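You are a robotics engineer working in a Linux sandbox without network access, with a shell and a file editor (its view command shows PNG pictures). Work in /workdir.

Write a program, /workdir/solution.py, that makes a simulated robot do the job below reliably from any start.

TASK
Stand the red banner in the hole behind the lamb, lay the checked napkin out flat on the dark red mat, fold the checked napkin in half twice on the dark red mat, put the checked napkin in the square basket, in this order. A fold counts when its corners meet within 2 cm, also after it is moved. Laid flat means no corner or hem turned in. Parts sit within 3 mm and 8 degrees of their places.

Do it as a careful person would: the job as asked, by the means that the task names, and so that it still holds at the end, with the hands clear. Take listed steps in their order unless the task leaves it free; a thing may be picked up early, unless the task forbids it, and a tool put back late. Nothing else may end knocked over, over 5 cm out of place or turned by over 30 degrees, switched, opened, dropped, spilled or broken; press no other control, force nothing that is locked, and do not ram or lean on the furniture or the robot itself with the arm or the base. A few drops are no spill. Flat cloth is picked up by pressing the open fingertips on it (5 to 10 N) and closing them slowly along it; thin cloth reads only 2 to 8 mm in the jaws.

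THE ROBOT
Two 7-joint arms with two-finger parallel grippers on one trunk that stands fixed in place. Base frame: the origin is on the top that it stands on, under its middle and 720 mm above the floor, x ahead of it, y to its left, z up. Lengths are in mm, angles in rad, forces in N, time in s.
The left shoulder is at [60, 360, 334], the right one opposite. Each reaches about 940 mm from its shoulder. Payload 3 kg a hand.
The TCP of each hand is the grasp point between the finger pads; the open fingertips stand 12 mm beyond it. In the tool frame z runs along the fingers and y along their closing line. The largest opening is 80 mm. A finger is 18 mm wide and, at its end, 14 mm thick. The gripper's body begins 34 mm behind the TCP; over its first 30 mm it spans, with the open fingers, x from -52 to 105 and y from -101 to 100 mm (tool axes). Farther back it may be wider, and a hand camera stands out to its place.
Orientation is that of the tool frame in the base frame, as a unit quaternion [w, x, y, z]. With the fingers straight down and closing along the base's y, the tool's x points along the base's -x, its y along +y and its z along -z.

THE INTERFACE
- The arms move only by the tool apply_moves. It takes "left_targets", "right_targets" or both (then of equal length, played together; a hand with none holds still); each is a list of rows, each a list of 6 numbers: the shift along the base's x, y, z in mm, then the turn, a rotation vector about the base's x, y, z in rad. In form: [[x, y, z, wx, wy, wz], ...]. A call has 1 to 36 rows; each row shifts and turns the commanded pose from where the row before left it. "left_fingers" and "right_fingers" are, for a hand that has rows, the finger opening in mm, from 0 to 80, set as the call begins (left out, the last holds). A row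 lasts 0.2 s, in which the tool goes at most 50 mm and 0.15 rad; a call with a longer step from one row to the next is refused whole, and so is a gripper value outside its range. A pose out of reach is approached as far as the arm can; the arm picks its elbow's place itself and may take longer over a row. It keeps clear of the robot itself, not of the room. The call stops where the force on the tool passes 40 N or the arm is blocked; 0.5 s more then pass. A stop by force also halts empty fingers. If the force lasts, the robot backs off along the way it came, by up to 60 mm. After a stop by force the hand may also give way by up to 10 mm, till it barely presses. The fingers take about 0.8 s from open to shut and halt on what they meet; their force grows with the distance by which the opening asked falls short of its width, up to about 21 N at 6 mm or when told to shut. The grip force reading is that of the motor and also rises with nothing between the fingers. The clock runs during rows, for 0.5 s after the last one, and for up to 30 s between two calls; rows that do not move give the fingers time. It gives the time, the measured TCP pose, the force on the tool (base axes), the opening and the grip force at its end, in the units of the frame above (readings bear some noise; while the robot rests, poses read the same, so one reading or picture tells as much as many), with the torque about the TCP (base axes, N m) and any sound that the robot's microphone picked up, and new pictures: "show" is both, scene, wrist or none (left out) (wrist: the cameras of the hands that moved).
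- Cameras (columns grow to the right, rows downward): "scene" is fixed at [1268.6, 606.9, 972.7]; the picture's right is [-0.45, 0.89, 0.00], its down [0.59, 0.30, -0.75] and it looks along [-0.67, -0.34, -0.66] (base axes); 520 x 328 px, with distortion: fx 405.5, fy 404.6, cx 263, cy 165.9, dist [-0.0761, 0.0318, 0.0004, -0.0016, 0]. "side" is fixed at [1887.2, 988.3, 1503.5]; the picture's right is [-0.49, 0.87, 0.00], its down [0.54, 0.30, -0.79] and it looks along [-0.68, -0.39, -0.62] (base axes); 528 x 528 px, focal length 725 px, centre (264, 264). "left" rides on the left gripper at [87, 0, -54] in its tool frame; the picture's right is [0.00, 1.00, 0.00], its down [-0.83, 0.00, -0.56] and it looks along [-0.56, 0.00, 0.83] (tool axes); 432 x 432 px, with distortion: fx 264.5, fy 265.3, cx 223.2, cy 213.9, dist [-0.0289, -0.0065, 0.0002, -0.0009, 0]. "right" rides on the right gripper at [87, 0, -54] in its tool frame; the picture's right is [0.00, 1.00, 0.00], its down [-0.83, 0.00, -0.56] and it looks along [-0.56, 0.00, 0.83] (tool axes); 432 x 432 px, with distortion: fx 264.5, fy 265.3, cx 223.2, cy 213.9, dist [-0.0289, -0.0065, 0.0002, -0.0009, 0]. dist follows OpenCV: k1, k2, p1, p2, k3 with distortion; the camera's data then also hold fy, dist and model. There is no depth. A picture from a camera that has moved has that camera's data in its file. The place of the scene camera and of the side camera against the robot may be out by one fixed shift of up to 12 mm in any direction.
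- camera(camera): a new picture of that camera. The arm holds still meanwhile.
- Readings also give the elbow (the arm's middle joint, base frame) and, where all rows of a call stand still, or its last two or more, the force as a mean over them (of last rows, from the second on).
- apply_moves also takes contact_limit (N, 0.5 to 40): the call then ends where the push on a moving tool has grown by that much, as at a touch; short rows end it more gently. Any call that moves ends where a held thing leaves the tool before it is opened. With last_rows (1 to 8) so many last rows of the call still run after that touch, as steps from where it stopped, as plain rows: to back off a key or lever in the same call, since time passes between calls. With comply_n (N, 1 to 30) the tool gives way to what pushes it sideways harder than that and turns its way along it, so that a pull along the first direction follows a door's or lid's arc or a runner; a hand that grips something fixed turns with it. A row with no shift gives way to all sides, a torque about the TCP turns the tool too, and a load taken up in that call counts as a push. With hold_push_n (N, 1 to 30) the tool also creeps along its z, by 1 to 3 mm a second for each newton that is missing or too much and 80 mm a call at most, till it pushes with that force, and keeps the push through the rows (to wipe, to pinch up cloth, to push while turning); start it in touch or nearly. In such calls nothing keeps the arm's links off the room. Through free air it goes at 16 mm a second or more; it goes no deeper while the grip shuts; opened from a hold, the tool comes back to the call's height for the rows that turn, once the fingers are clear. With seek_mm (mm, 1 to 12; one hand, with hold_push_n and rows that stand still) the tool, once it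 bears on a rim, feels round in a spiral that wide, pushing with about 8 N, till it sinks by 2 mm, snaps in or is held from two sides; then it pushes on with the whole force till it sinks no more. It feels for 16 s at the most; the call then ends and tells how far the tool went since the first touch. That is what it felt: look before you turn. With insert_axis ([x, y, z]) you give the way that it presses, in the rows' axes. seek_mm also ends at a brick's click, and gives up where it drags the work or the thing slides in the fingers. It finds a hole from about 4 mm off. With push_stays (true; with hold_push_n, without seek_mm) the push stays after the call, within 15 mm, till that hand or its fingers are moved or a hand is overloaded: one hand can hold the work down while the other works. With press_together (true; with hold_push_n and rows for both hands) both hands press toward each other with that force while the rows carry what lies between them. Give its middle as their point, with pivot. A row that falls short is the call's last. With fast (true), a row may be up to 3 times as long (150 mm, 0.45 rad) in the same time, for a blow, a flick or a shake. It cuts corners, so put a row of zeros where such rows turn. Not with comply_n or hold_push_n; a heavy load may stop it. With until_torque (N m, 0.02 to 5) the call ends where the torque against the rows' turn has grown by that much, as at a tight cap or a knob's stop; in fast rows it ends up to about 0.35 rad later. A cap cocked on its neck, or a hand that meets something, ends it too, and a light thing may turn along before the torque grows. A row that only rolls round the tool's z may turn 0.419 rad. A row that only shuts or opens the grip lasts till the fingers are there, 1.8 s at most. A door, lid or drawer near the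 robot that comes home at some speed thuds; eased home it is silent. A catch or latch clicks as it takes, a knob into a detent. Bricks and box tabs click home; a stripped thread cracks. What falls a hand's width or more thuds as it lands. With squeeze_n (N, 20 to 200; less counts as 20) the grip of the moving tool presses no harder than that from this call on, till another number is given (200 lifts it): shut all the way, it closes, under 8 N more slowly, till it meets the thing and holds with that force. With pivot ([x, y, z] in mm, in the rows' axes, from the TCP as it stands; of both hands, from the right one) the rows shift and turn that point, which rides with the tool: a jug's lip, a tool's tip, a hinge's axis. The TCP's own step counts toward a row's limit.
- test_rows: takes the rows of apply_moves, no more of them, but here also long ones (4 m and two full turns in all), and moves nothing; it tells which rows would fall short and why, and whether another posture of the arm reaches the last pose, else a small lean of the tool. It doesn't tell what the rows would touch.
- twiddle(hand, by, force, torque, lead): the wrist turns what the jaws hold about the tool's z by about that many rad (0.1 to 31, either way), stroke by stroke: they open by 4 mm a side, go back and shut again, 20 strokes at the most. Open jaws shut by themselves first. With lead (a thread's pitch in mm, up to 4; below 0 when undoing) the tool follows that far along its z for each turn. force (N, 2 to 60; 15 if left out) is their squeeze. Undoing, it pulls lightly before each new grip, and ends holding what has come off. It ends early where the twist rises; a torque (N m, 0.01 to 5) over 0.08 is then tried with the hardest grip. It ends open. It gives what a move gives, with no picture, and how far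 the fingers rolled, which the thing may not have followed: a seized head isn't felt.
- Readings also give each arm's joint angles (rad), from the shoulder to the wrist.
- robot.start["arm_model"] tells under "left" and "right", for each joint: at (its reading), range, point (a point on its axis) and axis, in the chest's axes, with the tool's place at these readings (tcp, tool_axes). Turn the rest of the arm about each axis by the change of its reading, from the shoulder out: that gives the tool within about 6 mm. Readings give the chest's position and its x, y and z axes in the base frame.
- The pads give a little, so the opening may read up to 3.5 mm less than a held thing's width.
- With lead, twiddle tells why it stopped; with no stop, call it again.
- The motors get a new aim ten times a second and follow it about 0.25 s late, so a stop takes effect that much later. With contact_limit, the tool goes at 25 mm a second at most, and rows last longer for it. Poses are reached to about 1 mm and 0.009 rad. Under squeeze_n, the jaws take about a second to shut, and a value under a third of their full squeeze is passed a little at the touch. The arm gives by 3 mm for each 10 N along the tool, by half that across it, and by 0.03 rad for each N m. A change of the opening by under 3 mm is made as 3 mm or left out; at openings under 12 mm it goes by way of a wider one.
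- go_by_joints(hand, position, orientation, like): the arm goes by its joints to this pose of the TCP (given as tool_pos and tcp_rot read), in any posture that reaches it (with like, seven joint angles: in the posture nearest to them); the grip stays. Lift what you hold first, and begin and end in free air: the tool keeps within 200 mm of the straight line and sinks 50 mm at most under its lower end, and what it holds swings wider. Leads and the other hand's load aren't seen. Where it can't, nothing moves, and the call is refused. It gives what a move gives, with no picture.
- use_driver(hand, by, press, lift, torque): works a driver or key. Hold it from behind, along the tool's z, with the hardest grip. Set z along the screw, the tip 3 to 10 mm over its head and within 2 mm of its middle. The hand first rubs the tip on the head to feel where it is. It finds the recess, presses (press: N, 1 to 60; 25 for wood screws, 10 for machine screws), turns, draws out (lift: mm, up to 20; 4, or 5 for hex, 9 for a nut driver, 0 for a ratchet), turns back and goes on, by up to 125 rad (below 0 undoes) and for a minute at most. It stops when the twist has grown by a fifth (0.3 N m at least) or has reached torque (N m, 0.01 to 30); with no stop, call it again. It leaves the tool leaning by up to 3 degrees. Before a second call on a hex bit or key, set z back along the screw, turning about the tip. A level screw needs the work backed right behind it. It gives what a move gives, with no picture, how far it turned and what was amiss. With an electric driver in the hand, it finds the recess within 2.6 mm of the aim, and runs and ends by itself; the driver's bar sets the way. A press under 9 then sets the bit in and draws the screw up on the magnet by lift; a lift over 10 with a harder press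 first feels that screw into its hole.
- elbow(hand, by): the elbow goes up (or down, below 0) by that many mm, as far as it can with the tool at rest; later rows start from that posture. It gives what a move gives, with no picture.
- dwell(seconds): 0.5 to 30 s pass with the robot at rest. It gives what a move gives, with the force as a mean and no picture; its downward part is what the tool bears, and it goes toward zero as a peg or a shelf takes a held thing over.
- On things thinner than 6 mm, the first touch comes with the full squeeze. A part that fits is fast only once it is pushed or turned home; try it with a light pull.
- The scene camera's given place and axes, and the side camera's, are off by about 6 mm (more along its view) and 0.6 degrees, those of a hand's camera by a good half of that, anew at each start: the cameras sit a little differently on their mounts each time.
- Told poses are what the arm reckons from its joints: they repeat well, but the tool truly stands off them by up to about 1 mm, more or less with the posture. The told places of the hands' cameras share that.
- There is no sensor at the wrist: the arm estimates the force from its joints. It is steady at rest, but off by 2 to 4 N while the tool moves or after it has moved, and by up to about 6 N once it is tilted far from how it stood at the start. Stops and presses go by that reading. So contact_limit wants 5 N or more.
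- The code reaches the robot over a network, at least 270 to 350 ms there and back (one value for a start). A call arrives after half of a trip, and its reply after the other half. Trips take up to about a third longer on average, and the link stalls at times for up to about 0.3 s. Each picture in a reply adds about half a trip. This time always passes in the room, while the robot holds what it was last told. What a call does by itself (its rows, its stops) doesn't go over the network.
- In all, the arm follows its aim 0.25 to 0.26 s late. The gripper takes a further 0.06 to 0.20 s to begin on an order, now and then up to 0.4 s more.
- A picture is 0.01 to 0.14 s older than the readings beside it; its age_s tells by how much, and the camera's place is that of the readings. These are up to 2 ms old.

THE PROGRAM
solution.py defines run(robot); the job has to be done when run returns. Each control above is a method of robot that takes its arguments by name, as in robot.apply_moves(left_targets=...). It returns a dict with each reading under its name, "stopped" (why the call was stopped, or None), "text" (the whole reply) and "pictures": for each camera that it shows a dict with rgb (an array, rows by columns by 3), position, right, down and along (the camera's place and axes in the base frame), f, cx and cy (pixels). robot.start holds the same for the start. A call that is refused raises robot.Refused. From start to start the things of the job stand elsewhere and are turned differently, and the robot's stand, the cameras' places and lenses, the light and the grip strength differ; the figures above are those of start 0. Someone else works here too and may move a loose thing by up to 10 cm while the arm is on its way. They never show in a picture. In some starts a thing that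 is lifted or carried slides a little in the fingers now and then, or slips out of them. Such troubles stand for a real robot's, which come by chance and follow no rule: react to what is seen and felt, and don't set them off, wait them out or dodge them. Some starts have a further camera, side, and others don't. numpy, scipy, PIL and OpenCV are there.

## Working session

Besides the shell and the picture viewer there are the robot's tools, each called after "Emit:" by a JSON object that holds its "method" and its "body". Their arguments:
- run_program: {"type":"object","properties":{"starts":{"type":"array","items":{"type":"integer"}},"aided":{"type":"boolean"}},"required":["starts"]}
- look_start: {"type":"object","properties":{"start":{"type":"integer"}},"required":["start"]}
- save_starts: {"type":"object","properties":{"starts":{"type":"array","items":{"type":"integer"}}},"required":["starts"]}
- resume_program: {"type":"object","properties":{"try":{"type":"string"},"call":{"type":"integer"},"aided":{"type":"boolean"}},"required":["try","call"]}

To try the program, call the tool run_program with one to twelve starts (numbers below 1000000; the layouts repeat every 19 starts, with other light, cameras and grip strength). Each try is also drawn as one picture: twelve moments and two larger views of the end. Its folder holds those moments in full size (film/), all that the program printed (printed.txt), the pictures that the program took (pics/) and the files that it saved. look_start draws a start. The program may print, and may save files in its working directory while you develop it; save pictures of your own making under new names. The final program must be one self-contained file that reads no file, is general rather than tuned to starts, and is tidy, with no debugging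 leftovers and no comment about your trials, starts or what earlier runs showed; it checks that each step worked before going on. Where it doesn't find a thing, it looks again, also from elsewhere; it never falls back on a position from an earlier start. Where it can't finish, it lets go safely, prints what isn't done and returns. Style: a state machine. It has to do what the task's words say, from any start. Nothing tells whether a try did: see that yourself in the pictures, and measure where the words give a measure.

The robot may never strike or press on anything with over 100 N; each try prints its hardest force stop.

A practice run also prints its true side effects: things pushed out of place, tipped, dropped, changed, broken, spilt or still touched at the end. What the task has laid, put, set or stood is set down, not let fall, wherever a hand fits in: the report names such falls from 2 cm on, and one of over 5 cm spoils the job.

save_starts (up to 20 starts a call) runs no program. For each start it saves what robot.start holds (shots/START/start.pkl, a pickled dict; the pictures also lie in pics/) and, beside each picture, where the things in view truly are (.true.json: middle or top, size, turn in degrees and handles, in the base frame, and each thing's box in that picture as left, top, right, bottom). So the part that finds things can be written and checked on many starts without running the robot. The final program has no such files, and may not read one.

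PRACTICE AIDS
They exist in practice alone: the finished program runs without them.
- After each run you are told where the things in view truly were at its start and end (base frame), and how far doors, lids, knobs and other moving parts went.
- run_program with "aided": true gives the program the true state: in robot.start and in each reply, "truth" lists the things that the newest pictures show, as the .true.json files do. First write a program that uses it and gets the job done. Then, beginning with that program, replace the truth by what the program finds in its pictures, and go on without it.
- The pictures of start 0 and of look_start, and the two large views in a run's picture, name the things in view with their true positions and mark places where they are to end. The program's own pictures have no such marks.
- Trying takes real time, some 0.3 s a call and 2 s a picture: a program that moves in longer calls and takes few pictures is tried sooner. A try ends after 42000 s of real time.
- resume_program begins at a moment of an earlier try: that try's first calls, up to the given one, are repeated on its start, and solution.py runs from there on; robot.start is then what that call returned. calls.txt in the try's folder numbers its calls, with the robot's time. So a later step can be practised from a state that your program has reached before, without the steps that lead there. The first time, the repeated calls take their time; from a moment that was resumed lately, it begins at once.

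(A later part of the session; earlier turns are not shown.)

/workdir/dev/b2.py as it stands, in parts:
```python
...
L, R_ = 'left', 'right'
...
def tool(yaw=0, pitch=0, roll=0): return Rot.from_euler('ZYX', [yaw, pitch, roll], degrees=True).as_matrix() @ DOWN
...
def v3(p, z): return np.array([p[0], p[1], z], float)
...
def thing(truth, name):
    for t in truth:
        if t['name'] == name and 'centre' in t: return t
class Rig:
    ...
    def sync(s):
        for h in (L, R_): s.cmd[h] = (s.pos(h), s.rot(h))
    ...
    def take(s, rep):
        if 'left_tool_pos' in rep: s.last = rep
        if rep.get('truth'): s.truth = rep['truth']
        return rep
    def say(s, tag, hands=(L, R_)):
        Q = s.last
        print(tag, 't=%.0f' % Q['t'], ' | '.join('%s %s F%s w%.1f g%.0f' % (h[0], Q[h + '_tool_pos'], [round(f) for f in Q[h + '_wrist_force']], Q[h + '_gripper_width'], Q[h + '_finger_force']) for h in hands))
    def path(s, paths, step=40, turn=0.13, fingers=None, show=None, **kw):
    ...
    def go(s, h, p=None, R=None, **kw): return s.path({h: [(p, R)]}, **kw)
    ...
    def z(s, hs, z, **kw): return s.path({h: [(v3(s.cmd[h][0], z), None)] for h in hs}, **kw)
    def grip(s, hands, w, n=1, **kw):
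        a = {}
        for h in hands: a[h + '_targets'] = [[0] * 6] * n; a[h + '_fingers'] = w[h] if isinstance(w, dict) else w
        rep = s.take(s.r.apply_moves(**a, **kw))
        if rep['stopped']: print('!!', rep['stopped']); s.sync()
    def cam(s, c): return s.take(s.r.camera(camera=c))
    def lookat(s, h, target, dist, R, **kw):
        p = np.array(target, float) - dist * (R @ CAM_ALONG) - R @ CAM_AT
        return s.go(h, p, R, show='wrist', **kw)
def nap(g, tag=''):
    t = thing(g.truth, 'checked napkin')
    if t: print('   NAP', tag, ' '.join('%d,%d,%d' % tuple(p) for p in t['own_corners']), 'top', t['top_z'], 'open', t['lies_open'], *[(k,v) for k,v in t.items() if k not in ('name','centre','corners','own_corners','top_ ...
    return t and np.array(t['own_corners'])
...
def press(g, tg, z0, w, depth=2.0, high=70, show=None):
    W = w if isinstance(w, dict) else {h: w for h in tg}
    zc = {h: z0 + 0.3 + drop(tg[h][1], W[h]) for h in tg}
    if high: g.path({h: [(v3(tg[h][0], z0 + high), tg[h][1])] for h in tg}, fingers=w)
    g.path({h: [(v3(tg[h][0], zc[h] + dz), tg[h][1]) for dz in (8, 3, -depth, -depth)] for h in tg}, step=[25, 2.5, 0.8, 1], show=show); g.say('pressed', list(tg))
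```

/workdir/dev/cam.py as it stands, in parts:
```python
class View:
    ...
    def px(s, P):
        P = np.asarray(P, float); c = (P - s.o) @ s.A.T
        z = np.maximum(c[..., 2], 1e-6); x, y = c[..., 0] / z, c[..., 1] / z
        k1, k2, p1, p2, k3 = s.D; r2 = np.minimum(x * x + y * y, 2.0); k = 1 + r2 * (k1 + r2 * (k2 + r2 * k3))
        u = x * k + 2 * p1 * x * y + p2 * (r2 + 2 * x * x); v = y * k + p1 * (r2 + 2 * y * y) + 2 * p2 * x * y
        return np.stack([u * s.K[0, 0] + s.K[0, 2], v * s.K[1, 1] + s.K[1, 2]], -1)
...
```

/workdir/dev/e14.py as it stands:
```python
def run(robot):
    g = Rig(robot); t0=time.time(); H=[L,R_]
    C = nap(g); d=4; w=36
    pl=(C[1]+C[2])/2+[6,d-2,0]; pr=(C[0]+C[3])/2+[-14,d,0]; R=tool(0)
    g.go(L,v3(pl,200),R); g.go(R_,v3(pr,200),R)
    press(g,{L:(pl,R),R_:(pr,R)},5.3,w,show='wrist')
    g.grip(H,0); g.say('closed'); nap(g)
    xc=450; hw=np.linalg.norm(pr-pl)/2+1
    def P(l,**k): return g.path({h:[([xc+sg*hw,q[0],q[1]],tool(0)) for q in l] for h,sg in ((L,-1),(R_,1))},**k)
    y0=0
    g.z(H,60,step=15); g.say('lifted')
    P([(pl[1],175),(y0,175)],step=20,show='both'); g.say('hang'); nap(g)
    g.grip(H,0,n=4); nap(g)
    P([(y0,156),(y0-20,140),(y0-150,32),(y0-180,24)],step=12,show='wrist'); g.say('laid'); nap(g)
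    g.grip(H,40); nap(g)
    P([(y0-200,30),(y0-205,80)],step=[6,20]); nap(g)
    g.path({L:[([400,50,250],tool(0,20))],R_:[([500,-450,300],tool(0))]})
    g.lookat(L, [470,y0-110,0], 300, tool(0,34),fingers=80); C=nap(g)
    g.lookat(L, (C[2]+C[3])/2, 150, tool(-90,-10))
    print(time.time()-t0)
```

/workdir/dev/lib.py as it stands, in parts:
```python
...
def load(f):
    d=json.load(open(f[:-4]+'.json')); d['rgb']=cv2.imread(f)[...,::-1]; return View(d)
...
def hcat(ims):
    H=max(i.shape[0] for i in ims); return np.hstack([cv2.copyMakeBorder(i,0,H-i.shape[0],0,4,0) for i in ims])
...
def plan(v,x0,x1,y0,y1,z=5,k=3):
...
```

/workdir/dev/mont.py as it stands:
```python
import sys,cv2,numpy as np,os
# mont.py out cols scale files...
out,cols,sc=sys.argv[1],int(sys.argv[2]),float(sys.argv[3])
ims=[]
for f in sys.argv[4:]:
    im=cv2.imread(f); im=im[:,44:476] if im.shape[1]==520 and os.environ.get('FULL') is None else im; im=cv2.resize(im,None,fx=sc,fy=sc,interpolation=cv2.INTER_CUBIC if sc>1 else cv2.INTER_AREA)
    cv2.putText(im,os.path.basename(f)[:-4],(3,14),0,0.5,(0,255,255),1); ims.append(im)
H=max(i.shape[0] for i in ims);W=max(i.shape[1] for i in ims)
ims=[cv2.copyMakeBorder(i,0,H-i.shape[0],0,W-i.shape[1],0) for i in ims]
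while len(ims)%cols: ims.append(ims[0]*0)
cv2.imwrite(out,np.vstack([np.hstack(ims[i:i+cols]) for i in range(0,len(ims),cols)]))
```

Emit:
{"method": "resume_program", "body": {"try": "020_start2", "call": 25, "aided": true}}

```text
start 2: the program ran to its end; ended at 121 s after 14 calls; force stops 0; side effects: none; picture: runs/021_start2/film.png
truly, at the start (base frame, mm): plaster lamb middle [277.0, 204.0, 40.0], turned -178.0 degrees; easter banner middle [411.0, 214.0, 73.0], turned -78.0 degrees; checked napkin middle [599.0, 322.0, 11.0], its own corners [[504.0, 440.0, 1.0], [507.0, 224.0, 1.0], [690.0, 192.0, 1.0], [683.0, 427.0, 1.0]], 48% lying open; dark red mat top [414.0, -145.0, 4.0], turned -89.0 degrees; square basket top [361.0, 413.0, 5.0], turned -90.0 degrees; white egg middle [546.0, 742.0, 71.0], turned 0.0 degrees; square basket middle [361.0, 413.0, 15.0], turned -90.0 degrees; dye bowl middle [290.0, 750.0, 80.0], turned 0.0 degrees; white egg middle [494.0, 794.0, 71.0], turned 0.0 degrees; dark red mat middle [414.0, -145.0, 2.0], turned -89.0 degrees; banner block middle [406.0, 241.0, 12.0], turned -78.0 degrees; boiled egg tray middle [520.0, 820.0, 50.0], turned 90.0 degrees; white egg middle [546.0, 846.0, 71.0], turned 0.0 degrees
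truly, at the end (base frame, mm): plaster lamb middle [277.0, 204.0, 40.0], turned -178.0 degrees; easter banner middle [411.0, 214.0, 73.0], turned -78.0 degrees; checked napkin middle [371.0, -109.0, 11.0], its own corners [[492.0, 22.0, 5.0], [320.0, -59.0, 18.0], [260.0, -63.0, 29.0], [404.0, -202.0, 5.0]], 42% lying open; dark red mat top [414.0, -145.0, 4.0], turned -89.0 degrees; square basket top [361.0, 413.0, 5.0], turned -90.0 degrees; dark red mat middle [414.0, -145.0, 2.0], turned -89.0 degrees; small t-shirt middle [369.0, -584.0, 52.0], its own corners (two of the hem, then the upper outer ends) [[479.0, -559.0, 55.0], [476.0, -634.0, 49.0], [397.0, -651.0, 51.0], [400.0, -521.0, 52.0]], the middle of its top edge [480.0, -582.0, 51.0], 29% lying open; folded t-shirt middle [376.0, -582.0, 31.0], turned -89.0 degrees; folded t-shirt middle [387.0, -589.0, 10.0], turned -91.0 degrees; banner block middle [406.0, 241.0, 12.0], turned -78.0 degrees
   NAP  614,25,5 321,23,6 319,-277,5 605,-270,5 top 14.0 open 0.97
pressed t=87 l [326.5, -125.3, 17.6] F[0, 0, 2] w36.3 g0 | r [596.0, -118.9, 17.6] F[-1, 0, 6] w35.9 g0
closed t=94 l [326.7, -125.4, 17.5] F[0, 0, 3] w1.9 g43 | r [596.2, -119.1, 17.6] F[1, 0, 6] w0.0 g7
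   NAP  612,24,5 311,6,6 310,-260,5 606,-264,5 top 19.0 open 0.94
lifted t=95 l [326.2, -125.0, 61.1] F[0, -1, -1] w1.9 g43 | r [595.2, -118.9, 59.6] F[0, 0, 2] w0.0 g8
hang t=99 l [314.1, 0.7, 176.0] F[0, -2, 0] w1.9 g43 | r [586.3, -0.5, 175.1] F[-1, 0, 2] w0.0 g7
   NAP  504,21,5 304,61,44 296,43,38 403,-202,5 top 177.0 open 0.4
   NAP  504,21,5 296,47,40 294,44,38 403,-202,5 top 177.0 open 0.39
laid t=106 l [314.3, -180.3, 25.3] F[0, 0, 1] w1.9 g44 | r [585.7, -181.4, 23.9] F[0, 1, 0] w0.0 g8
   NAP  491,22,5 325,-69,16 268,-66,25 404,-202,5 top 34.0 open 0.41
   NAP  492,22,5 321,-59,16 259,-62,29 404,-202,5 top 35.0 open 0.41
   NAP  492,22,5 320,-59,18 260,-63,29 404,-202,5 top 38.0 open 0.42
   NAP  492,22,5 320,-59,18 260,-63,29 404,-202,5 top 38.0 open 0.42
134.13692426681519
```

```bash
cd /workdir; python dev/mont.py tmp/m.png 3 1.0 $(ls runs/021_start2/pics/*left.png | tail -5) $(ls runs/021_start2/pics/*right.png | tail -1); tail -1 runs/021_start2/calls.txt
```

```text
39 120.8 s apply_moves
```

View /workdir/tmp/m.png

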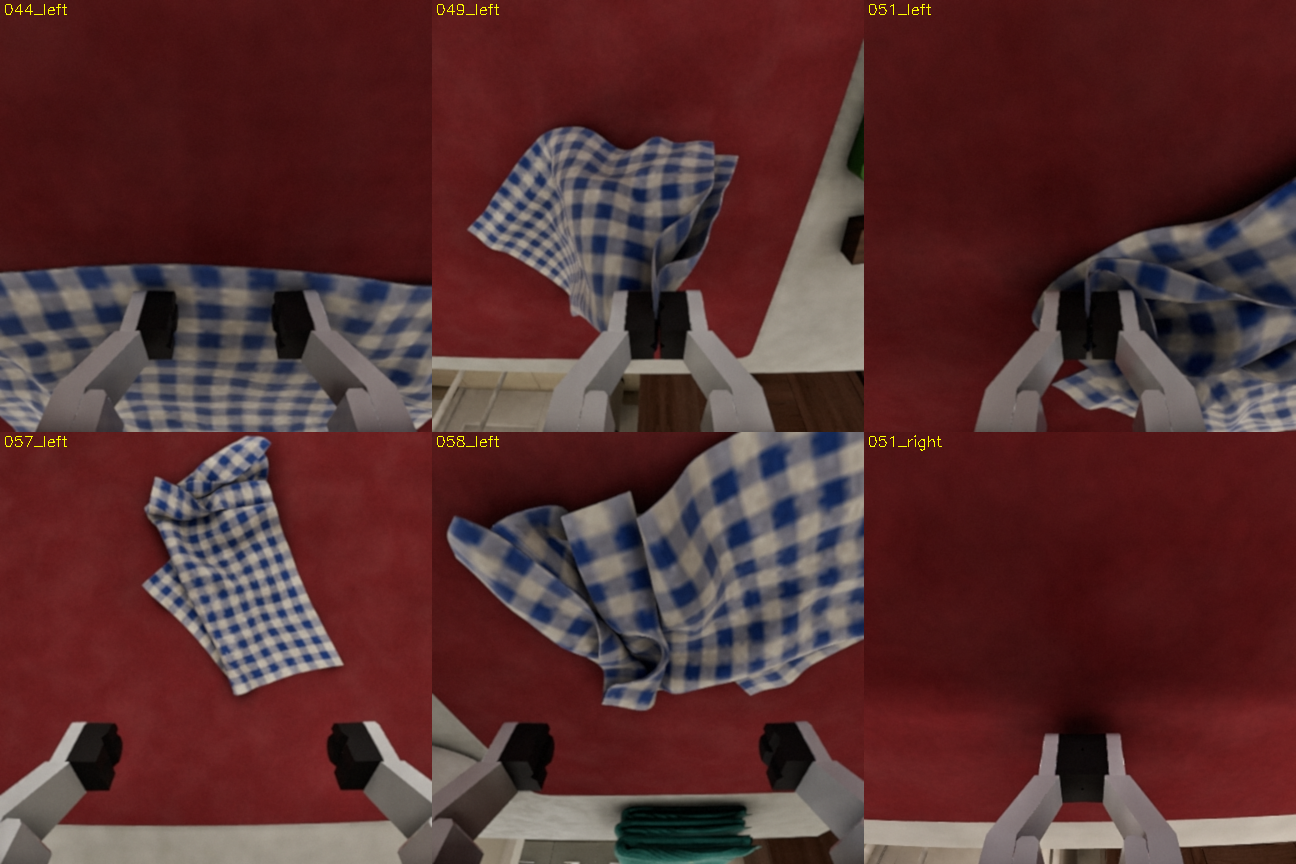

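```bash
cd /workdir; cat > dev/e15.py <<'E'
def run(robot):
    g = Rig(robot); t0=time.time(); H=[L,R_]; R=tool(0)
    C = nap(g); g.say=lambda *a: None
    g.go(L,[330,-120,200],R); g.go(R_,[596,-120,200],R)
    for w,dep,y in [(36,3.5,4),(50,2,-90),(50,2,95),(36,2,-45),(64,2,50),(50,3.5,0),(36,3.5,100),(50,2,-55),(64,2,-100),(50,2,40),(36,2,10),(64,2,-5)]:
        C=np.array(thing(g.truth,'checked napkin')['own_corners'])
        pl=(C[1]+C[2])/2+[16,y,0]; pr=(C[0]+C[3])/2+[-20,y,0]
        press(g,{L:(pl,R),R_:(pr,R)},5.3,w,depth=dep,high=35)
        t=g.last['t']; g.grip(H,0); Q=g.last
        print(w,dep,y,'T%.1f'%(Q['t']-t),*['%s z%.1f F%.0f w%.1f g%.0f'%(h[0],Q[h+'_tool_pos'][2],Q[h+'_wrist_force'][2],Q[h+'_gripper_width'],Q[h+'_finger_force']) for h in H])
        g.grip(H,w); g.z(H,35,step=10)
    nap(g); print(time.time()-t0)
E
cat dev/b2.py dev/cam.py dev/e15.py > solution.py
```

```text
(no output)
```

Emit:
{"method": "resume_program", "body": {"try": "020_start2", "call": 25, "aided": true}}

```text
start 2: the program ran to its end; ended at 265 s after 62 calls; force stops 0; side effects: none; picture: runs/022_start2/film.png
truly, at the start (base frame, mm): plaster lamb middle [277.0, 204.0, 40.0], turned -178.0 degrees; easter banner middle [411.0, 214.0, 73.0], turned -78.0 degrees; checked napkin middle [599.0, 322.0, 11.0], its own corners [[504.0, 440.0, 1.0], [507.0, 224.0, 1.0], [690.0, 192.0, 1.0], [683.0, 427.0, 1.0]], 48% lying open; dark red mat top [414.0, -145.0, 4.0], turned -89.0 degrees; square basket top [361.0, 413.0, 5.0], turned -90.0 degrees; white egg middle [546.0, 742.0, 71.0], turned 0.0 degrees; square basket middle [361.0, 413.0, 15.0], turned -90.0 degrees; dye bowl middle [290.0, 750.0, 80.0], turned 0.0 degrees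; white egg middle [494.0, 794.0, 71.0], turned 0.0 degrees; dark red mat middle [414.0, -145.0, 2.0], turned -89.0 degrees; banner block middle [406.0, 241.0, 12.0], turned -78.0 degrees; boiled egg tray middle [520.0, 820.0, 50.0], turned 90.0 degrees; white egg middle [546.0, 846.0, 71.0], turned 0.0 degrees
truly, at the end (base frame, mm): plaster lamb middle [277.0, 204.0, 40.0], turned -178.0 degrees; easter banner middle [411.0, 214.0, 73.0], turned -78.0 degrees; checked napkin middle [462.0, -117.0, 9.0], its own corners [[621.0, -6.0, 5.0], [333.0, 12.0, 6.0], [314.0, -198.0, 12.0], [595.0, -235.0, 5.0]], 75% lying open; dark red mat top [414.0, -145.0, 4.0], turned -89.0 degrees; square basket top [361.0, 413.0, 5.0], turned -90.0 degrees; dark red mat middle [414.0, -145.0, 2.0], turned -89.0 degrees; banner block middle [406.0, 241.0, 12.0], turned -78.0 degrees
   NAP  614,25,5 321,23,6 319,-277,5 605,-270,5 top 14.0 open 0.97
36 3.5 4 T5.9 l z17.4 F4 w1.7 g42 r z17.5 F8 w0.0 g1
50 2 -90 T5.9 l z17.7 F2 w2.3 g5 r z17.6 F6 w2.3 g5
50 2 95 T5.8 l z17.7 F3 w2.3 g7 r z17.8 F4 w1.9 g43
36 2 -45 T5.9 l z17.4 F3 w0.6 g1 r z17.7 F5 w0.0 g14
64 2 50 T5.9 l z17.7 F3 w4.4 g14 r z17.9 F5 w2.5 g43
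50 3.5 0 T5.8 l z17.7 F5 w2.7 g15 r z17.9 F8 w2.7 g8
36 3.5 100 T1.7 l z17.6 F2 w0.0 g33 r z17.4 F5 w1.9 g43
50 2 -55 T5.9 l z20.6 F4 w2.3 g43 r z18.1 F3 w3.4 g15
64 2 -100 T2.4 l z18.6 F2 w0.0 g30 r z17.5 F4 w1.5 g42
50 2 40 T5.8 l z18.1 F-1 w2.1 g17 r z17.5 F4 w2.3 g6
36 2 10 T1.9 l z17.9 F-2 w0.0 g33 r z17.6 F1 w2.1 g27
64 2 -5 T5.8 l z20.2 F5 w2.9 g19 r z18.0 F2 w2.5 g43
   NAP  621,-6,5 333,12,6 314,-198,12 595,-235,5 top 29.0 open 0.75
751.103372335434
```

```bash
cd /workdir; sed -i 's/d=4; w=36/d=4; w=54/; s/P(\[(y0,156),(y0-20,140),(y0-150,32),(y0-180,24)\]/P([(y0,148),(y0-20,132),(y0-140,32),(y0-170,24)]/; s/P(\[(y0-200,30),(y0-205,80)\]/P([(y0-195,30),(y0-200,80)]/' dev/e14.py
python - <<'E'
s=open('dev/b2.py').read()
s=s.replace("    def cam(s, c)","""    def shut(s, hands, w=0, n=5, **kw):
        a = {}
        for h in hands: a[h + '_targets'] = [[0.02 * (-1) ** i, 0, 0, 0, 0, 0] for i in range(n)]; a[h + '_fingers'] = w
        rep = s.take(s.r.apply_moves(**a, **kw))
        if rep['stopped']: print('!!', rep['stopped']); s.sync()
    def cam(s, c)""")
open('dev/b2.py','w').write(s)
s=open('dev/e14.py').read()
s=s.replace("g.grip(H,0); g.say('closed')","g.shut(H); g.say('closed')").replace("g.grip(H,0,n=4)","g.shut(H,n=4)")
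open('dev/e14.py','w').write(s)
E
cat dev/b2.py dev/cam.py dev/e14.py > solution.py
```

```text
(no output)
```

Emit:
{"method": "resume_program", "body": {"try": "020_start2", "call": 25, "aided": true}}

```text
start 2: the program ran to its end; ended at 120 s after 14 calls; force stops 0; side effects: none; picture: runs/023_start2/film.png
truly, at the start (base frame, mm): plaster lamb middle [277.0, 204.0, 40.0], turned -178.0 degrees; easter banner middle [411.0, 214.0, 73.0], turned -78.0 degrees; checked napkin middle [599.0, 322.0, 11.0], its own corners [[504.0, 440.0, 1.0], [507.0, 224.0, 1.0], [690.0, 192.0, 1.0], [683.0, 427.0, 1.0]], 48% lying open; dark red mat top [414.0, -145.0, 4.0], turned -89.0 degrees; square basket top [361.0, 413.0, 5.0], turned -90.0 degrees; white egg middle [546.0, 742.0, 71.0], turned 0.0 degrees; square basket middle [361.0, 413.0, 15.0], turned -90.0 degrees; dye bowl middle [290.0, 750.0, 80.0], turned 0.0 degrees; white egg middle [494.0, 794.0, 71.0], turned 0.0 degrees; dark red mat middle [414.0, -145.0, 2.0], turned -89.0 degrees; banner block middle [406.0, 241.0, 12.0], turned -78.0 degrees; boiled egg tray middle [520.0, 820.0, 50.0], turned 90.0 degrees; white egg middle [546.0, 846.0, 71.0], turned 0.0 degrees
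truly, at the end (base frame, mm): plaster lamb middle [277.0, 204.0, 40.0], turned -178.0 degrees; easter banner middle [411.0, 214.0, 73.0], turned -78.0 degrees; checked napkin middle [448.0, -109.0, 6.0], its own corners [[607.0, -37.0, 5.0], [306.0, -36.0, 8.0], [300.0, -39.0, 5.0], [597.0, -43.0, 5.0]], 51% lying open; dark red mat top [414.0, -145.0, 4.0], turned -89.0 degrees; square basket top [361.0, 413.0, 5.0], turned -90.0 degrees; dark red mat middle [414.0, -145.0, 2.0], turned -89.0 degrees; banner block middle [406.0, 241.0, 12.0], turned -78.0 degrees; small t-shirt middle [369.0, -584.0, 52.0], its own corners (two of the hem, then the upper outer ends) [[479.0, -559.0, 55.0], [476.0, -634.0, 49.0], [397.0, -651.0, 51.0], [400.0, -521.0, 52.0]], the middle of its top edge [480.0, -582.0, 51.0], 29% lying open; folded t-shirt middle [376.0, -582.0, 31.0], turned -89.0 degrees; folded t-shirt middle [387.0, -589.0, 10.0], turned -91.0 degrees
   NAP  614,25,5 321,23,6 319,-277,5 605,-270,5 top 14.0 open 0.97
pressed t=87 l [326.5, -125.2, 17.5] F[1, 0, 4] w54.0 g0 | r [595.8, -119.0, 17.6] F[-1, 0, 6] w54.0 g0
closed t=91 l [326.9, -125.5, 17.5] F[1, 0, 3] w1.9 g43 | r [596.3, -119.3, 17.6] F[2, 0, 4] w2.1 g39
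   NAP  616,9,5 313,2,6 313,-258,6 610,-248,5 top 21.0 open 0.87
lifted t=93 l [326.4, -124.7, 60.9] F[1, 0, -1] w1.9 g43 | r [595.2, -119.2, 59.5] F[0, -1, 0] w1.9 g38
hang t=97 l [313.4, 0.3, 175.9] F[0, -1, 0] w1.9 g44 | r [585.7, -0.3, 175.5] F[2, 1, 1] w1.9 g39
   NAP  605,20,31 309,11,28 303,10,29 596,5,33 top 177.0 open 0.1
   NAP  606,17,30 309,12,28 303,11,29 596,4,33 top 177.0 open 0.1
laid t=104 l [312.9, -170.5, 25.9] F[1, 0, 0] w1.9 g43 | r [586.0, -170.9, 25.5] F[0, 0, 0] w1.9 g39
   NAP  607,-37,5 306,-36,8 300,-39,5 597,-43,5 top 27.0 open 0.49
   NAP  607,-37,5 306,-36,8 300,-39,5 597,-43,5 top 19.0 open 0.51
   NAP  607,-37,5 306,-36,8 300,-39,5 597,-43,5 top 19.0 open 0.51
   NAP  607,-37,5 306,-36,8 300,-39,5 597,-43,5 top 19.0 open 0.51
120.56285762786865
```

```bash
cd /workdir; D=runs/023_start2; python dev/mont.py tmp/m.png 3 1.0 $(ls $D/pics/*left.png | tail -4) $(ls $D/pics/*right.png | tail -2); tail -1 $D/calls.txt
```

```text
39 119.7 s apply_moves
```

View /workdir/tmp/m.png

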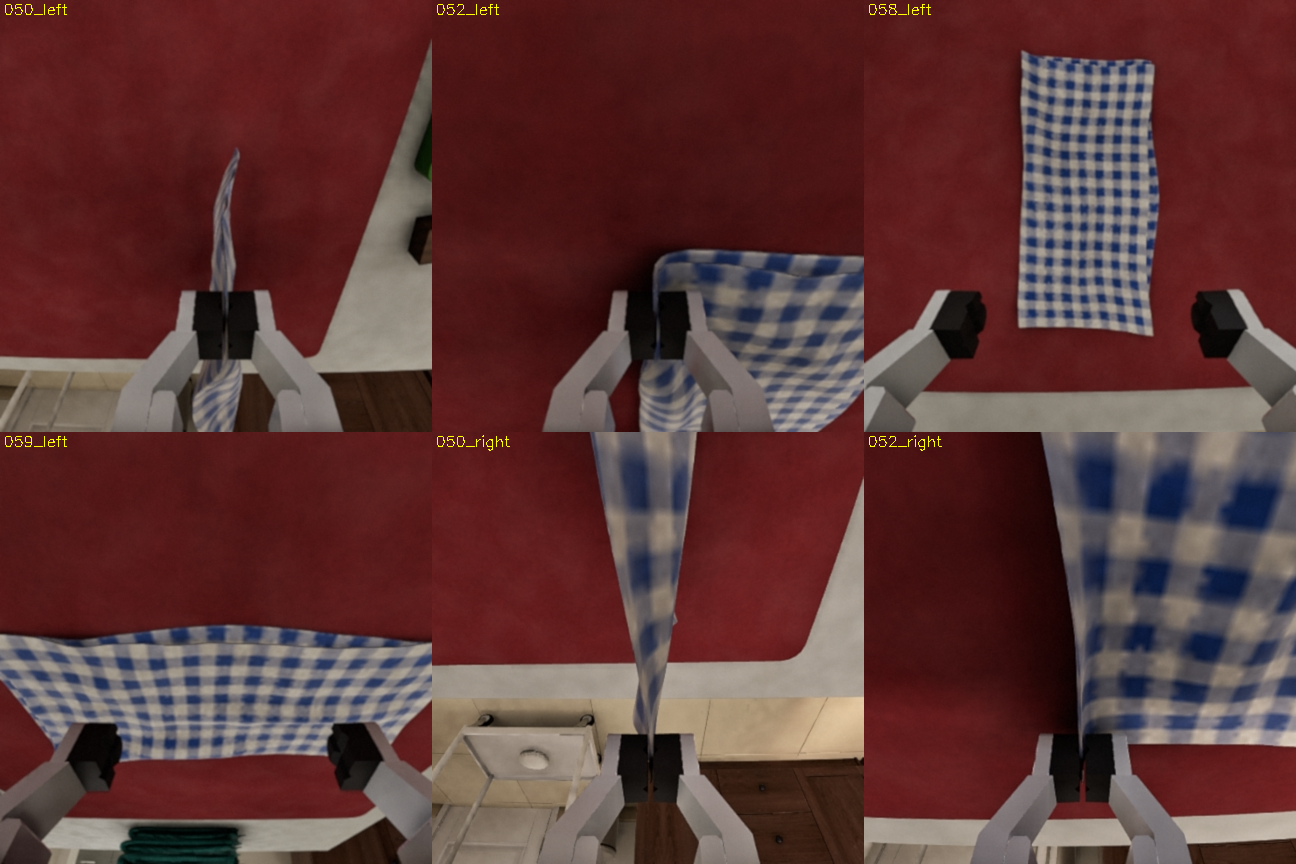

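```bash
cd /workdir/dev; python -c "
from lib import *
ims=[]
for n in ('058','059'):
    v=load('../runs/023_start2/pics/%s_left.png'%n)
    im=plan(v,285,625,-200,-10,5.5,2.8)
    for x,y in [[607,-37],[306,-36],[300,-39],[597,-43]]: cv2.circle(im,(int((-10-y)*2.8),int((625-x)*2.8)),2,(0,255,0),-1)
    ims.append(im)
cv2.imwrite('../tmp/m.png',hcat(ims))"
```

```text
(no output)
```

View /workdir/tmp/m.png

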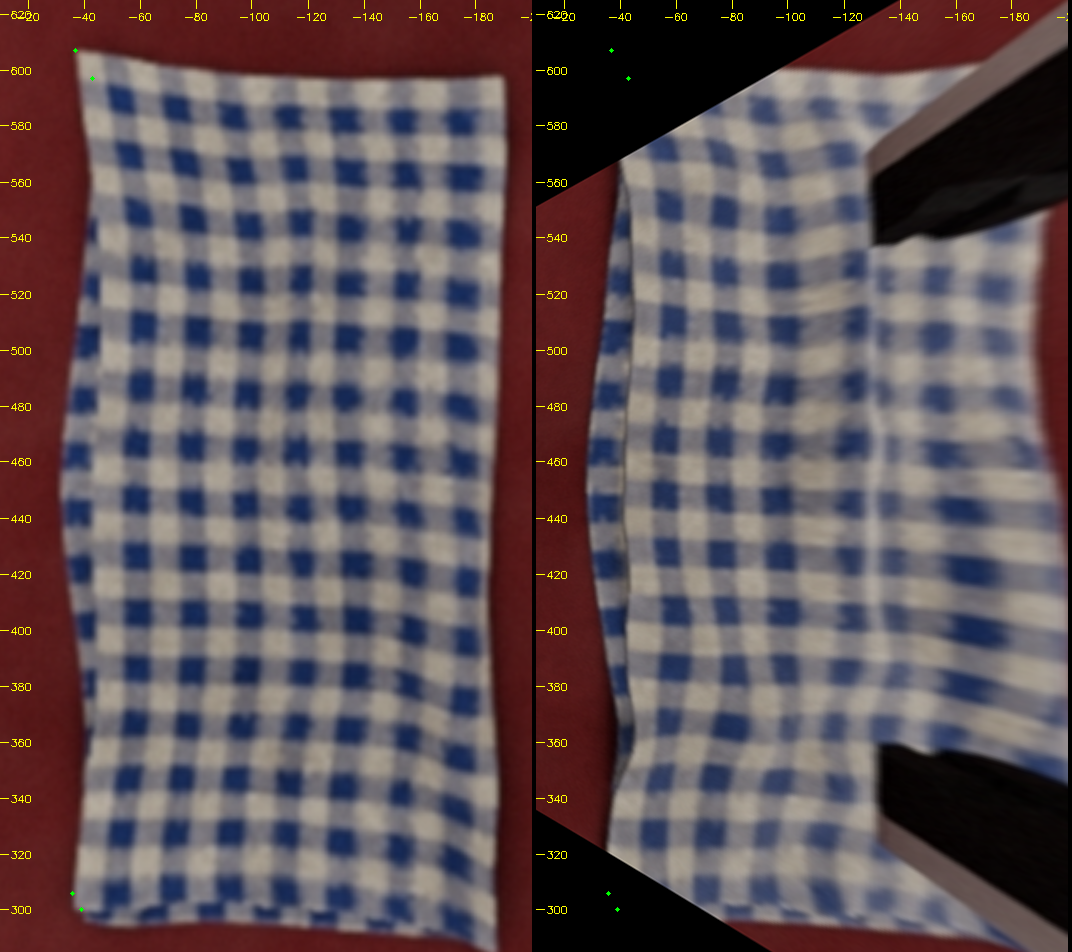

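```bash
cd /workdir; cat > dev/e16.py <<'E'
def run(robot):
    g = Rig(robot); t0=time.time(); H=[L,R_]
    C = nap(g); w=56
    pl=np.array([450,-43,0.]); pr=np.array([446,-168,0.]); Rl=tool(-90,-16); Rr=tool(90,-16)
    g.go(L,v3(pl,120)+[0,40,0],Rl); g.go(R_,v3(pr,120)-[0,40,0],Rr)
    press(g,{L:(pl,Rl),R_:(pr,Rr)},5.3,w,show='wrist')
    g.shut(H,show='wrist'); g.say('closed'); nap(g)
    def P(l,**k): return g.path({h:[([q[0],p[1],q[1]],R) for q in l] for h,p,R in ((L,pl,Rl),(R_,pr,Rr))},**k)
    x0=380
    g.z(H,60,step=15,show='wrist'); g.say('lifted'); nap(g)
    P([(448,175),(x0,175)],step=20,show='wrist'); g.say('hang'); nap(g)
    P([(x0,148),(x0+20,132),(x0+140,34),(x0+170,27)],step=12,show='wrist'); g.say('laid'); nap(g)
    g.grip(H,40); nap(g)
    P([(x0+195,33),(x0+200,80)],step=[6,20]); nap(g)
    g.path({L:[([450,100,250],tool(-45,10))],R_:[([500,-450,300],tool(45))]})
    g.lookat(L, [x0+110,-105,0], 230, tool(0,34),fingers=80); C=nap(g)
    print(time.time()-t0)
E
cat dev/b2.py dev/cam.py dev/e16.py > solution.py
```

```text
(no output)
```

Emit:
{"method": "resume_program", "body": {"try": "023_start2", "call": 39, "aided": true}}

```text
start 2: the program ran to its end; ended at 156 s after 12 calls; force stops 0; side effects: none; picture: runs/024_start2/film.png
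truly, at the start (base frame, mm): plaster lamb middle [277.0, 204.0, 40.0], turned -178.0 degrees; easter banner middle [411.0, 214.0, 73.0], turned -78.0 degrees; checked napkin middle [599.0, 322.0, 11.0], its own corners [[504.0, 440.0, 1.0], [507.0, 224.0, 1.0], [690.0, 192.0, 1.0], [683.0, 427.0, 1.0]], 48% lying open; dark red mat top [414.0, -145.0, 4.0], turned -89.0 degrees; square basket top [361.0, 413.0, 5.0], turned -90.0 degrees; white egg middle [546.0, 742.0, 71.0], turned 0.0 degrees; square basket middle [361.0, 413.0, 15.0], turned -90.0 degrees; dye bowl middle [290.0, 750.0, 80.0], turned 0.0 degrees; white egg middle [494.0, 794.0, 71.0], turned 0.0 degrees; dark red mat middle [414.0, -145.0, 2.0], turned -89.0 degrees; banner block middle [406.0, 241.0, 12.0], turned -78.0 degrees; boiled egg tray middle [520.0, 820.0, 50.0], turned 90.0 degrees; white egg middle [546.0, 846.0, 71.0], turned 0.0 degrees
truly, at the end (base frame, mm): plaster lamb middle [277.0, 204.0, 40.0], turned -178.0 degrees; easter banner middle [411.0, 214.0, 73.0], turned -78.0 degrees; checked napkin middle [498.0, -105.0, 11.0], its own corners [[432.0, -33.0, 5.0], [432.0, -29.0, 8.0], [434.0, -27.0, 5.0], [436.0, -38.0, 6.0]], 25% lying open; dark red mat top [414.0, -145.0, 4.0], turned -89.0 degrees; square basket top [361.0, 413.0, 5.0], turned -90.0 degrees; dark red mat middle [414.0, -145.0, 2.0], turned -89.0 degrees; small t-shirt middle [369.0, -584.0, 52.0], its own corners (two of the hem, then the upper outer ends) [[479.0, -559.0, 55.0], [476.0, -634.0, 49.0], [397.0, -651.0, 51.0], [400.0, -521.0, 52.0]], the middle of its top edge [480.0, -582.0, 51.0], 29% lying open; folded t-shirt middle [376.0, -582.0, 31.0], turned -89.0 degrees; folded t-shirt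 middle [387.0, -589.0, 10.0], turned -91.0 degrees; banner block middle [406.0, 241.0, 12.0], turned -78.0 degrees
   NAP  607,-37,5 306,-36,8 300,-39,5 597,-43,5 top 19.0 open 0.51
pressed t=131 l [450.0, -42.5, 19.5] F[0, 0, 2] w56.0 g0 | r [446.3, -168.2, 19.6] F[0, 2, 6] w56.0 g0
closed t=135 l [449.7, -43.1, 19.6] F[1, -3, 2] w2.3 g43 | r [447.6, -168.0, 20.2] F[0, 2, 5] w2.1 g30
   NAP  587,-48,6 331,-30,7 330,-30,5 580,-42,5 top 44.0 open 0.41
lifted t=137 l [450.2, -42.3, 60.6] F[1, -4, 0] w2.3 g43 | r [445.8, -167.8, 59.7] F[0, 1, 1] w2.1 g30
   NAP  573,-45,5 351,-25,7 346,-25,5 565,-39,5 top 68.0 open 0.38
hang t=140 l [380.6, -42.4, 175.6] F[0, -2, 1] w2.3 g43 | r [379.8, -167.8, 175.4] F[1, 2, -2] w2.1 g30
   NAP  394,-42,30 365,-34,55 366,-34,43 386,-42,36 top 182.0 open 0.1
laid t=146 l [550.2, -42.2, 28.8] F[-2, -2, 2] w2.3 g43 | r [549.7, -167.9, 27.5] F[-2, 3, 1] w2.1 g30
   NAP  432,-33,5 431,-36,9 435,-26,5 438,-38,6 top 35.0 open 0.24
   NAP  432,-33,5 427,-36,9 434,-27,5 436,-38,6 top 32.0 open 0.24
   NAP  432,-33,5 432,-29,8 434,-27,5 436,-38,6 top 30.0 open 0.25
   NAP  432,-33,5 432,-29,8 434,-27,5 436,-38,6 top 30.0 open 0.25
104.41363859176636
```

```bash
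cd /workdir; D=runs/024_start2; python dev/mont.py tmp/m.png 4 0.8 $(ls $D/pics/*left.png | tail -6) $(ls $D/pics/*right.png | tail -3 | head -2); tail -1 $D/calls.txt
```

```text
51 155.2 s apply_moves
```

View /workdir/tmp/m.png

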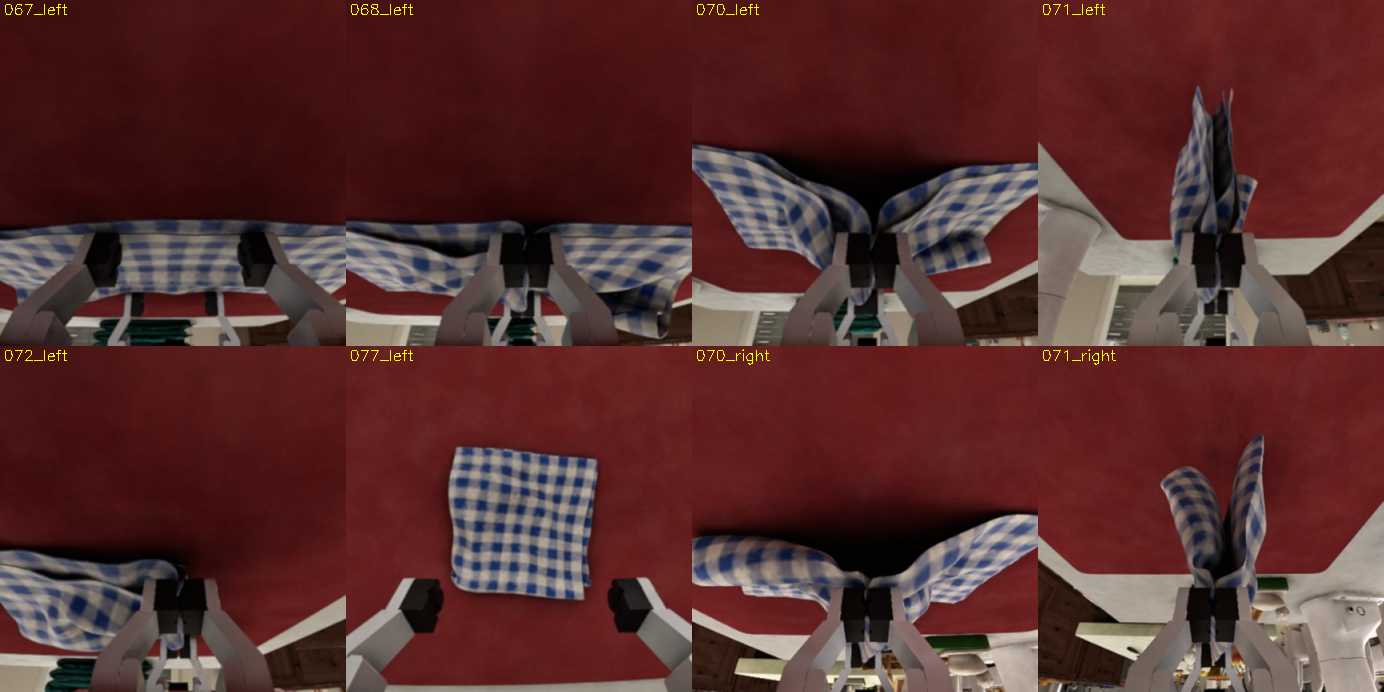

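```bash
cd /workdir/dev; python -c "
from lib import *
v=load('../runs/024_start2/pics/077_left.png')
for y in (-60,-103,-150):
  xs=np.arange(400,620.); uv=v.px(np.c_[xs,xs*0+y,xs*0+14]).round().astype(int); m=v.rgb[uv[:,1],uv[:,0],2]>70; print(y,xs[m][[0,-1]])
for x in (450,500,550):
  xs=np.arange(-220,0.); uv=v.px(np.c_[xs*0+x,xs,xs*0+10]).round().astype(int); m=v.rgb[uv[:,1],uv[:,0],2]>70; print(x,xs[m][[0,-1]])
"; cd ..; cat > dev/e17.py <<'E'
def run(robot):
    g = Rig(robot); t0=time.time(); H=[L]
    C = nap(g); w=48; tip=574; deep=36
    p=np.array([tip-deep+w/2,-107,0.]); R=tool(-90)
    g.go(L,v3(p,150),R)
    press(g,{L:(p,R)},7,w,depth=0.5,show='wrist'); nap(g)
    for k in range(1,7):
        g.path({L:[(g.cmd[L][0]+[-4*(k<6),0,0.01],None),(None,None)]},fingers=w-8*k,show='wrist' if k in(3,6) else None)
    g.shut(H); g.say('closed',H); nap(g)
    g.path({L:[(v3(p,60)+[-30,0,0],R),(v3(p,190)+[-110,0,0],R)]},step=15,show='both'); g.say('lifted',H); nap(g)
    R2=tool(-90,0,20); bx,by=361,413; x0=bx-88
    g.path({L:[([450,-50,320],R),([420,by,320],R2),([x0,by,200],R2)]},step=30,show='both'); g.say('over',H); nap(g)
    g.path({L:[([x0,by,150],R2),([x0+20,by,130],R2),([x0+120,by,38],tool(-90,0,15)),([x0+138,by,28],tool(-90,0,8))]},step=12,show='wrist'); g.say('laid',H); nap(g)
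    g.grip(H,30); nap(g)
    g.path({L:[([x0+152,by,40],tool(-90)),([x0+165,by,100],tool(-90))]},step=[6,20]); nap(g)
    g.lookat(L, [bx+20,by,0], 300, tool(0,34),fingers=80); C=nap(g)
    print(time.time()-t0)
E
python -c "
exec(open('dev/b2.py').read()); print(tool(-90,0,20)[:,2])"
cat dev/b2.py dev/cam.py dev/e17.py > solution.py
```

```text
-60 [429. 574.]
-103 [423. 569.]
-150 [419. 567.]
450 [-184.  -30.]
500 [-180.  -37.]
550 [-178.  -38.]
[ 3.42020143e-01  8.32667268e-17 -9.39692621e-01]
```

```bash
cd /workdir; sed -i 's/tip=574/tip=569/; s/tool(-90,0,20)/tool(-90,0,-22)/; s/tool(-90,0,15)/tool(-90,0,-15)/; s/tool(-90,0,8)/tool(-90,0,-8)/' dev/e17.py; cat dev/b2.py dev/cam.py dev/e17.py > solution.py
```

```text
(no output)
```

Emit:
{"method": "resume_program", "body": {"try": "024_start2", "call": 51, "aided": true}}

```text
start 2: the program ran to its end; ended at 199 s after 16 calls; force stops 0; side effects: none; picture: runs/025_start2/film.png
truly, at the start (base frame, mm): plaster lamb middle [277.0, 204.0, 40.0], turned -178.0 degrees; easter banner middle [411.0, 214.0, 73.0], turned -78.0 degrees; checked napkin middle [599.0, 322.0, 11.0], its own corners [[504.0, 440.0, 1.0], [507.0, 224.0, 1.0], [690.0, 192.0, 1.0], [683.0, 427.0, 1.0]], 48% lying open; dark red mat top [414.0, -145.0, 4.0], turned -89.0 degrees; square basket top [361.0, 413.0, 5.0], turned -90.0 degrees; white egg middle [546.0, 742.0, 71.0], turned 0.0 degrees; square basket middle [361.0, 413.0, 15.0], turned -90.0 degrees; dye bowl middle [290.0, 750.0, 80.0], turned 0.0 degrees; white egg middle [494.0, 794.0, 71.0], turned 0.0 degrees; dark red mat middle [414.0, -145.0, 2.0], turned -89.0 degrees; banner block middle [406.0, 241.0, 12.0], turned -78.0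 degrees; boiled egg tray middle [520.0, 820.0, 50.0], turned 90.0 degrees; white egg middle [546.0, 846.0, 71.0], turned 0.0 degrees
truly, at the end (base frame, mm): plaster lamb middle [277.0, 204.0, 40.0], turned -178.0 degrees; easter banner middle [411.0, 214.0, 73.0], turned -78.0 degrees; checked napkin middle [363.0, 413.0, 12.0], its own corners [[294.0, 490.0, 6.0], [285.0, 475.0, 11.0], [291.0, 476.0, 8.0], [290.0, 472.0, 6.0]], 25% lying open; dark red mat top [414.0, -145.0, 4.0], turned -89.0 degrees; square basket top [361.0, 413.0, 5.0], turned -90.0 degrees; square basket middle [361.0, 413.0, 15.0], turned -90.0 degrees; banner block middle [406.0, 241.0, 12.0], turned -78.0 degrees; small t-shirt middle [369.0, -584.0, 52.0], its own corners (two of the hem, then the upper outer ends) [[479.0, -559.0, 55.0], [476.0, -634.0, 49.0], [397.0, -651.0, 51.0], [400.0, -521.0, 52.0]], the middle of its top edge [480.0, -582.0, 51.0], 29% lying open; folded t-shirt middle [376.0, -582.0, 31.0], turned -89.0 degrees; folded t-shirt middle [387.0, -589.0, 10.0], turned -91.0 degrees; white egg middle [546.0, 742.0, 71.0], turned 0.0 degrees; dye bowl middle [290.0, 750.0, 80.0], turned 0.0 degrees; white egg middle [494.0, 794.0, 71.0], turned 0.0 degrees; dark red mat middle [414.0, -145.0, 2.0], turned -89.0 degrees; boiled egg tray middle [520.0, 820.0, 50.0], turned 90.0 degrees
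   NAP  432,-33,5 432,-29,8 434,-27,5 436,-38,6 top 30.0 open 0.25
pressed t=164 l [557.1, -105.8, 18.9] F[0, -2, 2] w48.1 g0
   NAP  432,-33,5 432,-28,8 434,-27,5 436,-38,6 top 28.0 open 0.25
closed t=175 l [536.9, -105.8, 19.0] F[1, -1, 0] w2.9 g31
   NAP  426,-33,5 423,-32,8 428,-31,5 428,-41,6 top 32.0 open 0.22
lifted t=178 l [447.3, -105.6, 189.4] F[0, 0, -1] w2.9 g30
   NAP  480,-55,50 436,-44,55 448,-48,57 461,-53,53 top 202.0 open 0.08
over t=185 l [271.9, 413.4, 199.8] F[-1, -1, 0] w2.9 g31
   NAP  286,448,55 249,473,67 260,465,68 271,456,61 top 211.0 open 0.1
laid t=191 l [411.0, 413.8, 27.5] F[0, -1, 0] w2.9 g31
   NAP  294,490,6 285,475,12 291,476,8 290,472,6 top 40.0 open 0.23
   NAP  294,490,6 285,475,11 291,476,8 290,472,6 top 34.0 open 0.25
   NAP  294,490,6 285,475,11 291,476,8 290,472,6 top 31.0 open 0.25
   NAP  294,490,6 285,475,11 291,476,8 290,472,6 top 31.0 open 0.25
220.69547128677368
```

```bash
cd /workdir; D=runs/025_start2; python dev/mont.py tmp/m.png 4 0.8 $(ls $D/pics/*left.png | tail -7) $(ls $D/pics/*scene.png | tail -1); tail -1 $D/calls.txt
```

```text
67 198.6 s apply_moves
```

View /workdir/tmp/m.png

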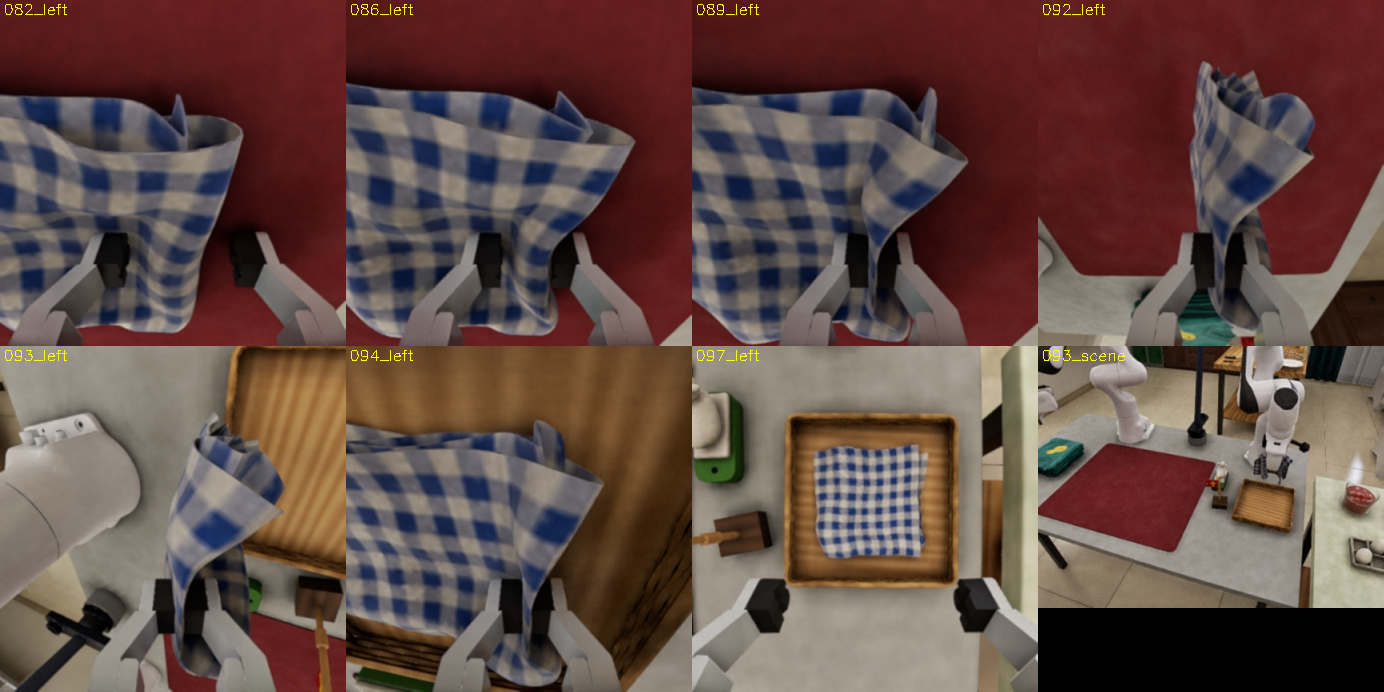

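```bash
cd /workdir; cat > dev/e17.py <<'E'
def run(robot):
    g = Rig(robot); t0=time.time(); H=[L]
    w=48; tip=569; deep=36
    p=np.array([tip-deep+w/2,-107+OFF,0.]); R=tool(-90)
    g.go(L,v3(p,150),R)
    press(g,{L:(p,R)},7,w,depth=0.5)
    for k in range(1,5):
        g.path({L:[(g.cmd[L][0]+[-6,0,0.01],None),(None,None)]},fingers=w-12*k)
    g.say('closed',H); nap(g)
    g.path({L:[(v3(p,60)+[-30,0,0],R),(v3(p,190)+[-110,0,0],R)]},step=15,show='wrist'); nap(g)
    R2=tool(-90,0,-22); bx,by=361,413+OFF; x0=bx-88
    g.path({L:[([450,-50,320],R),([420,by,320],R2),([x0,by,200],R2)]},step=40); nap(g)
    g.path({L:[([x0,by,150],R2),([x0+20,by,130],R2),([x0+120,by,38],tool(-90,0,-15)),([x0+138,by,28],tool(-90,0,-8))]},step=12,show='wrist'); nap(g)
    g.grip(H,30)
    g.path({L:[([x0+152,by,40],tool(-90)),([x0+165,by,100],tool(-90))]},step=[6,20])
    g.lookat(L, [bx,400,0], 300, tool(-90,34),fingers=80); C=nap(g)
    print(time.time()-t0)
E
(cat dev/b2.py dev/cam.py dev/e17.py; echo OFF=25) > solution.py
```

```text
(no output)
```

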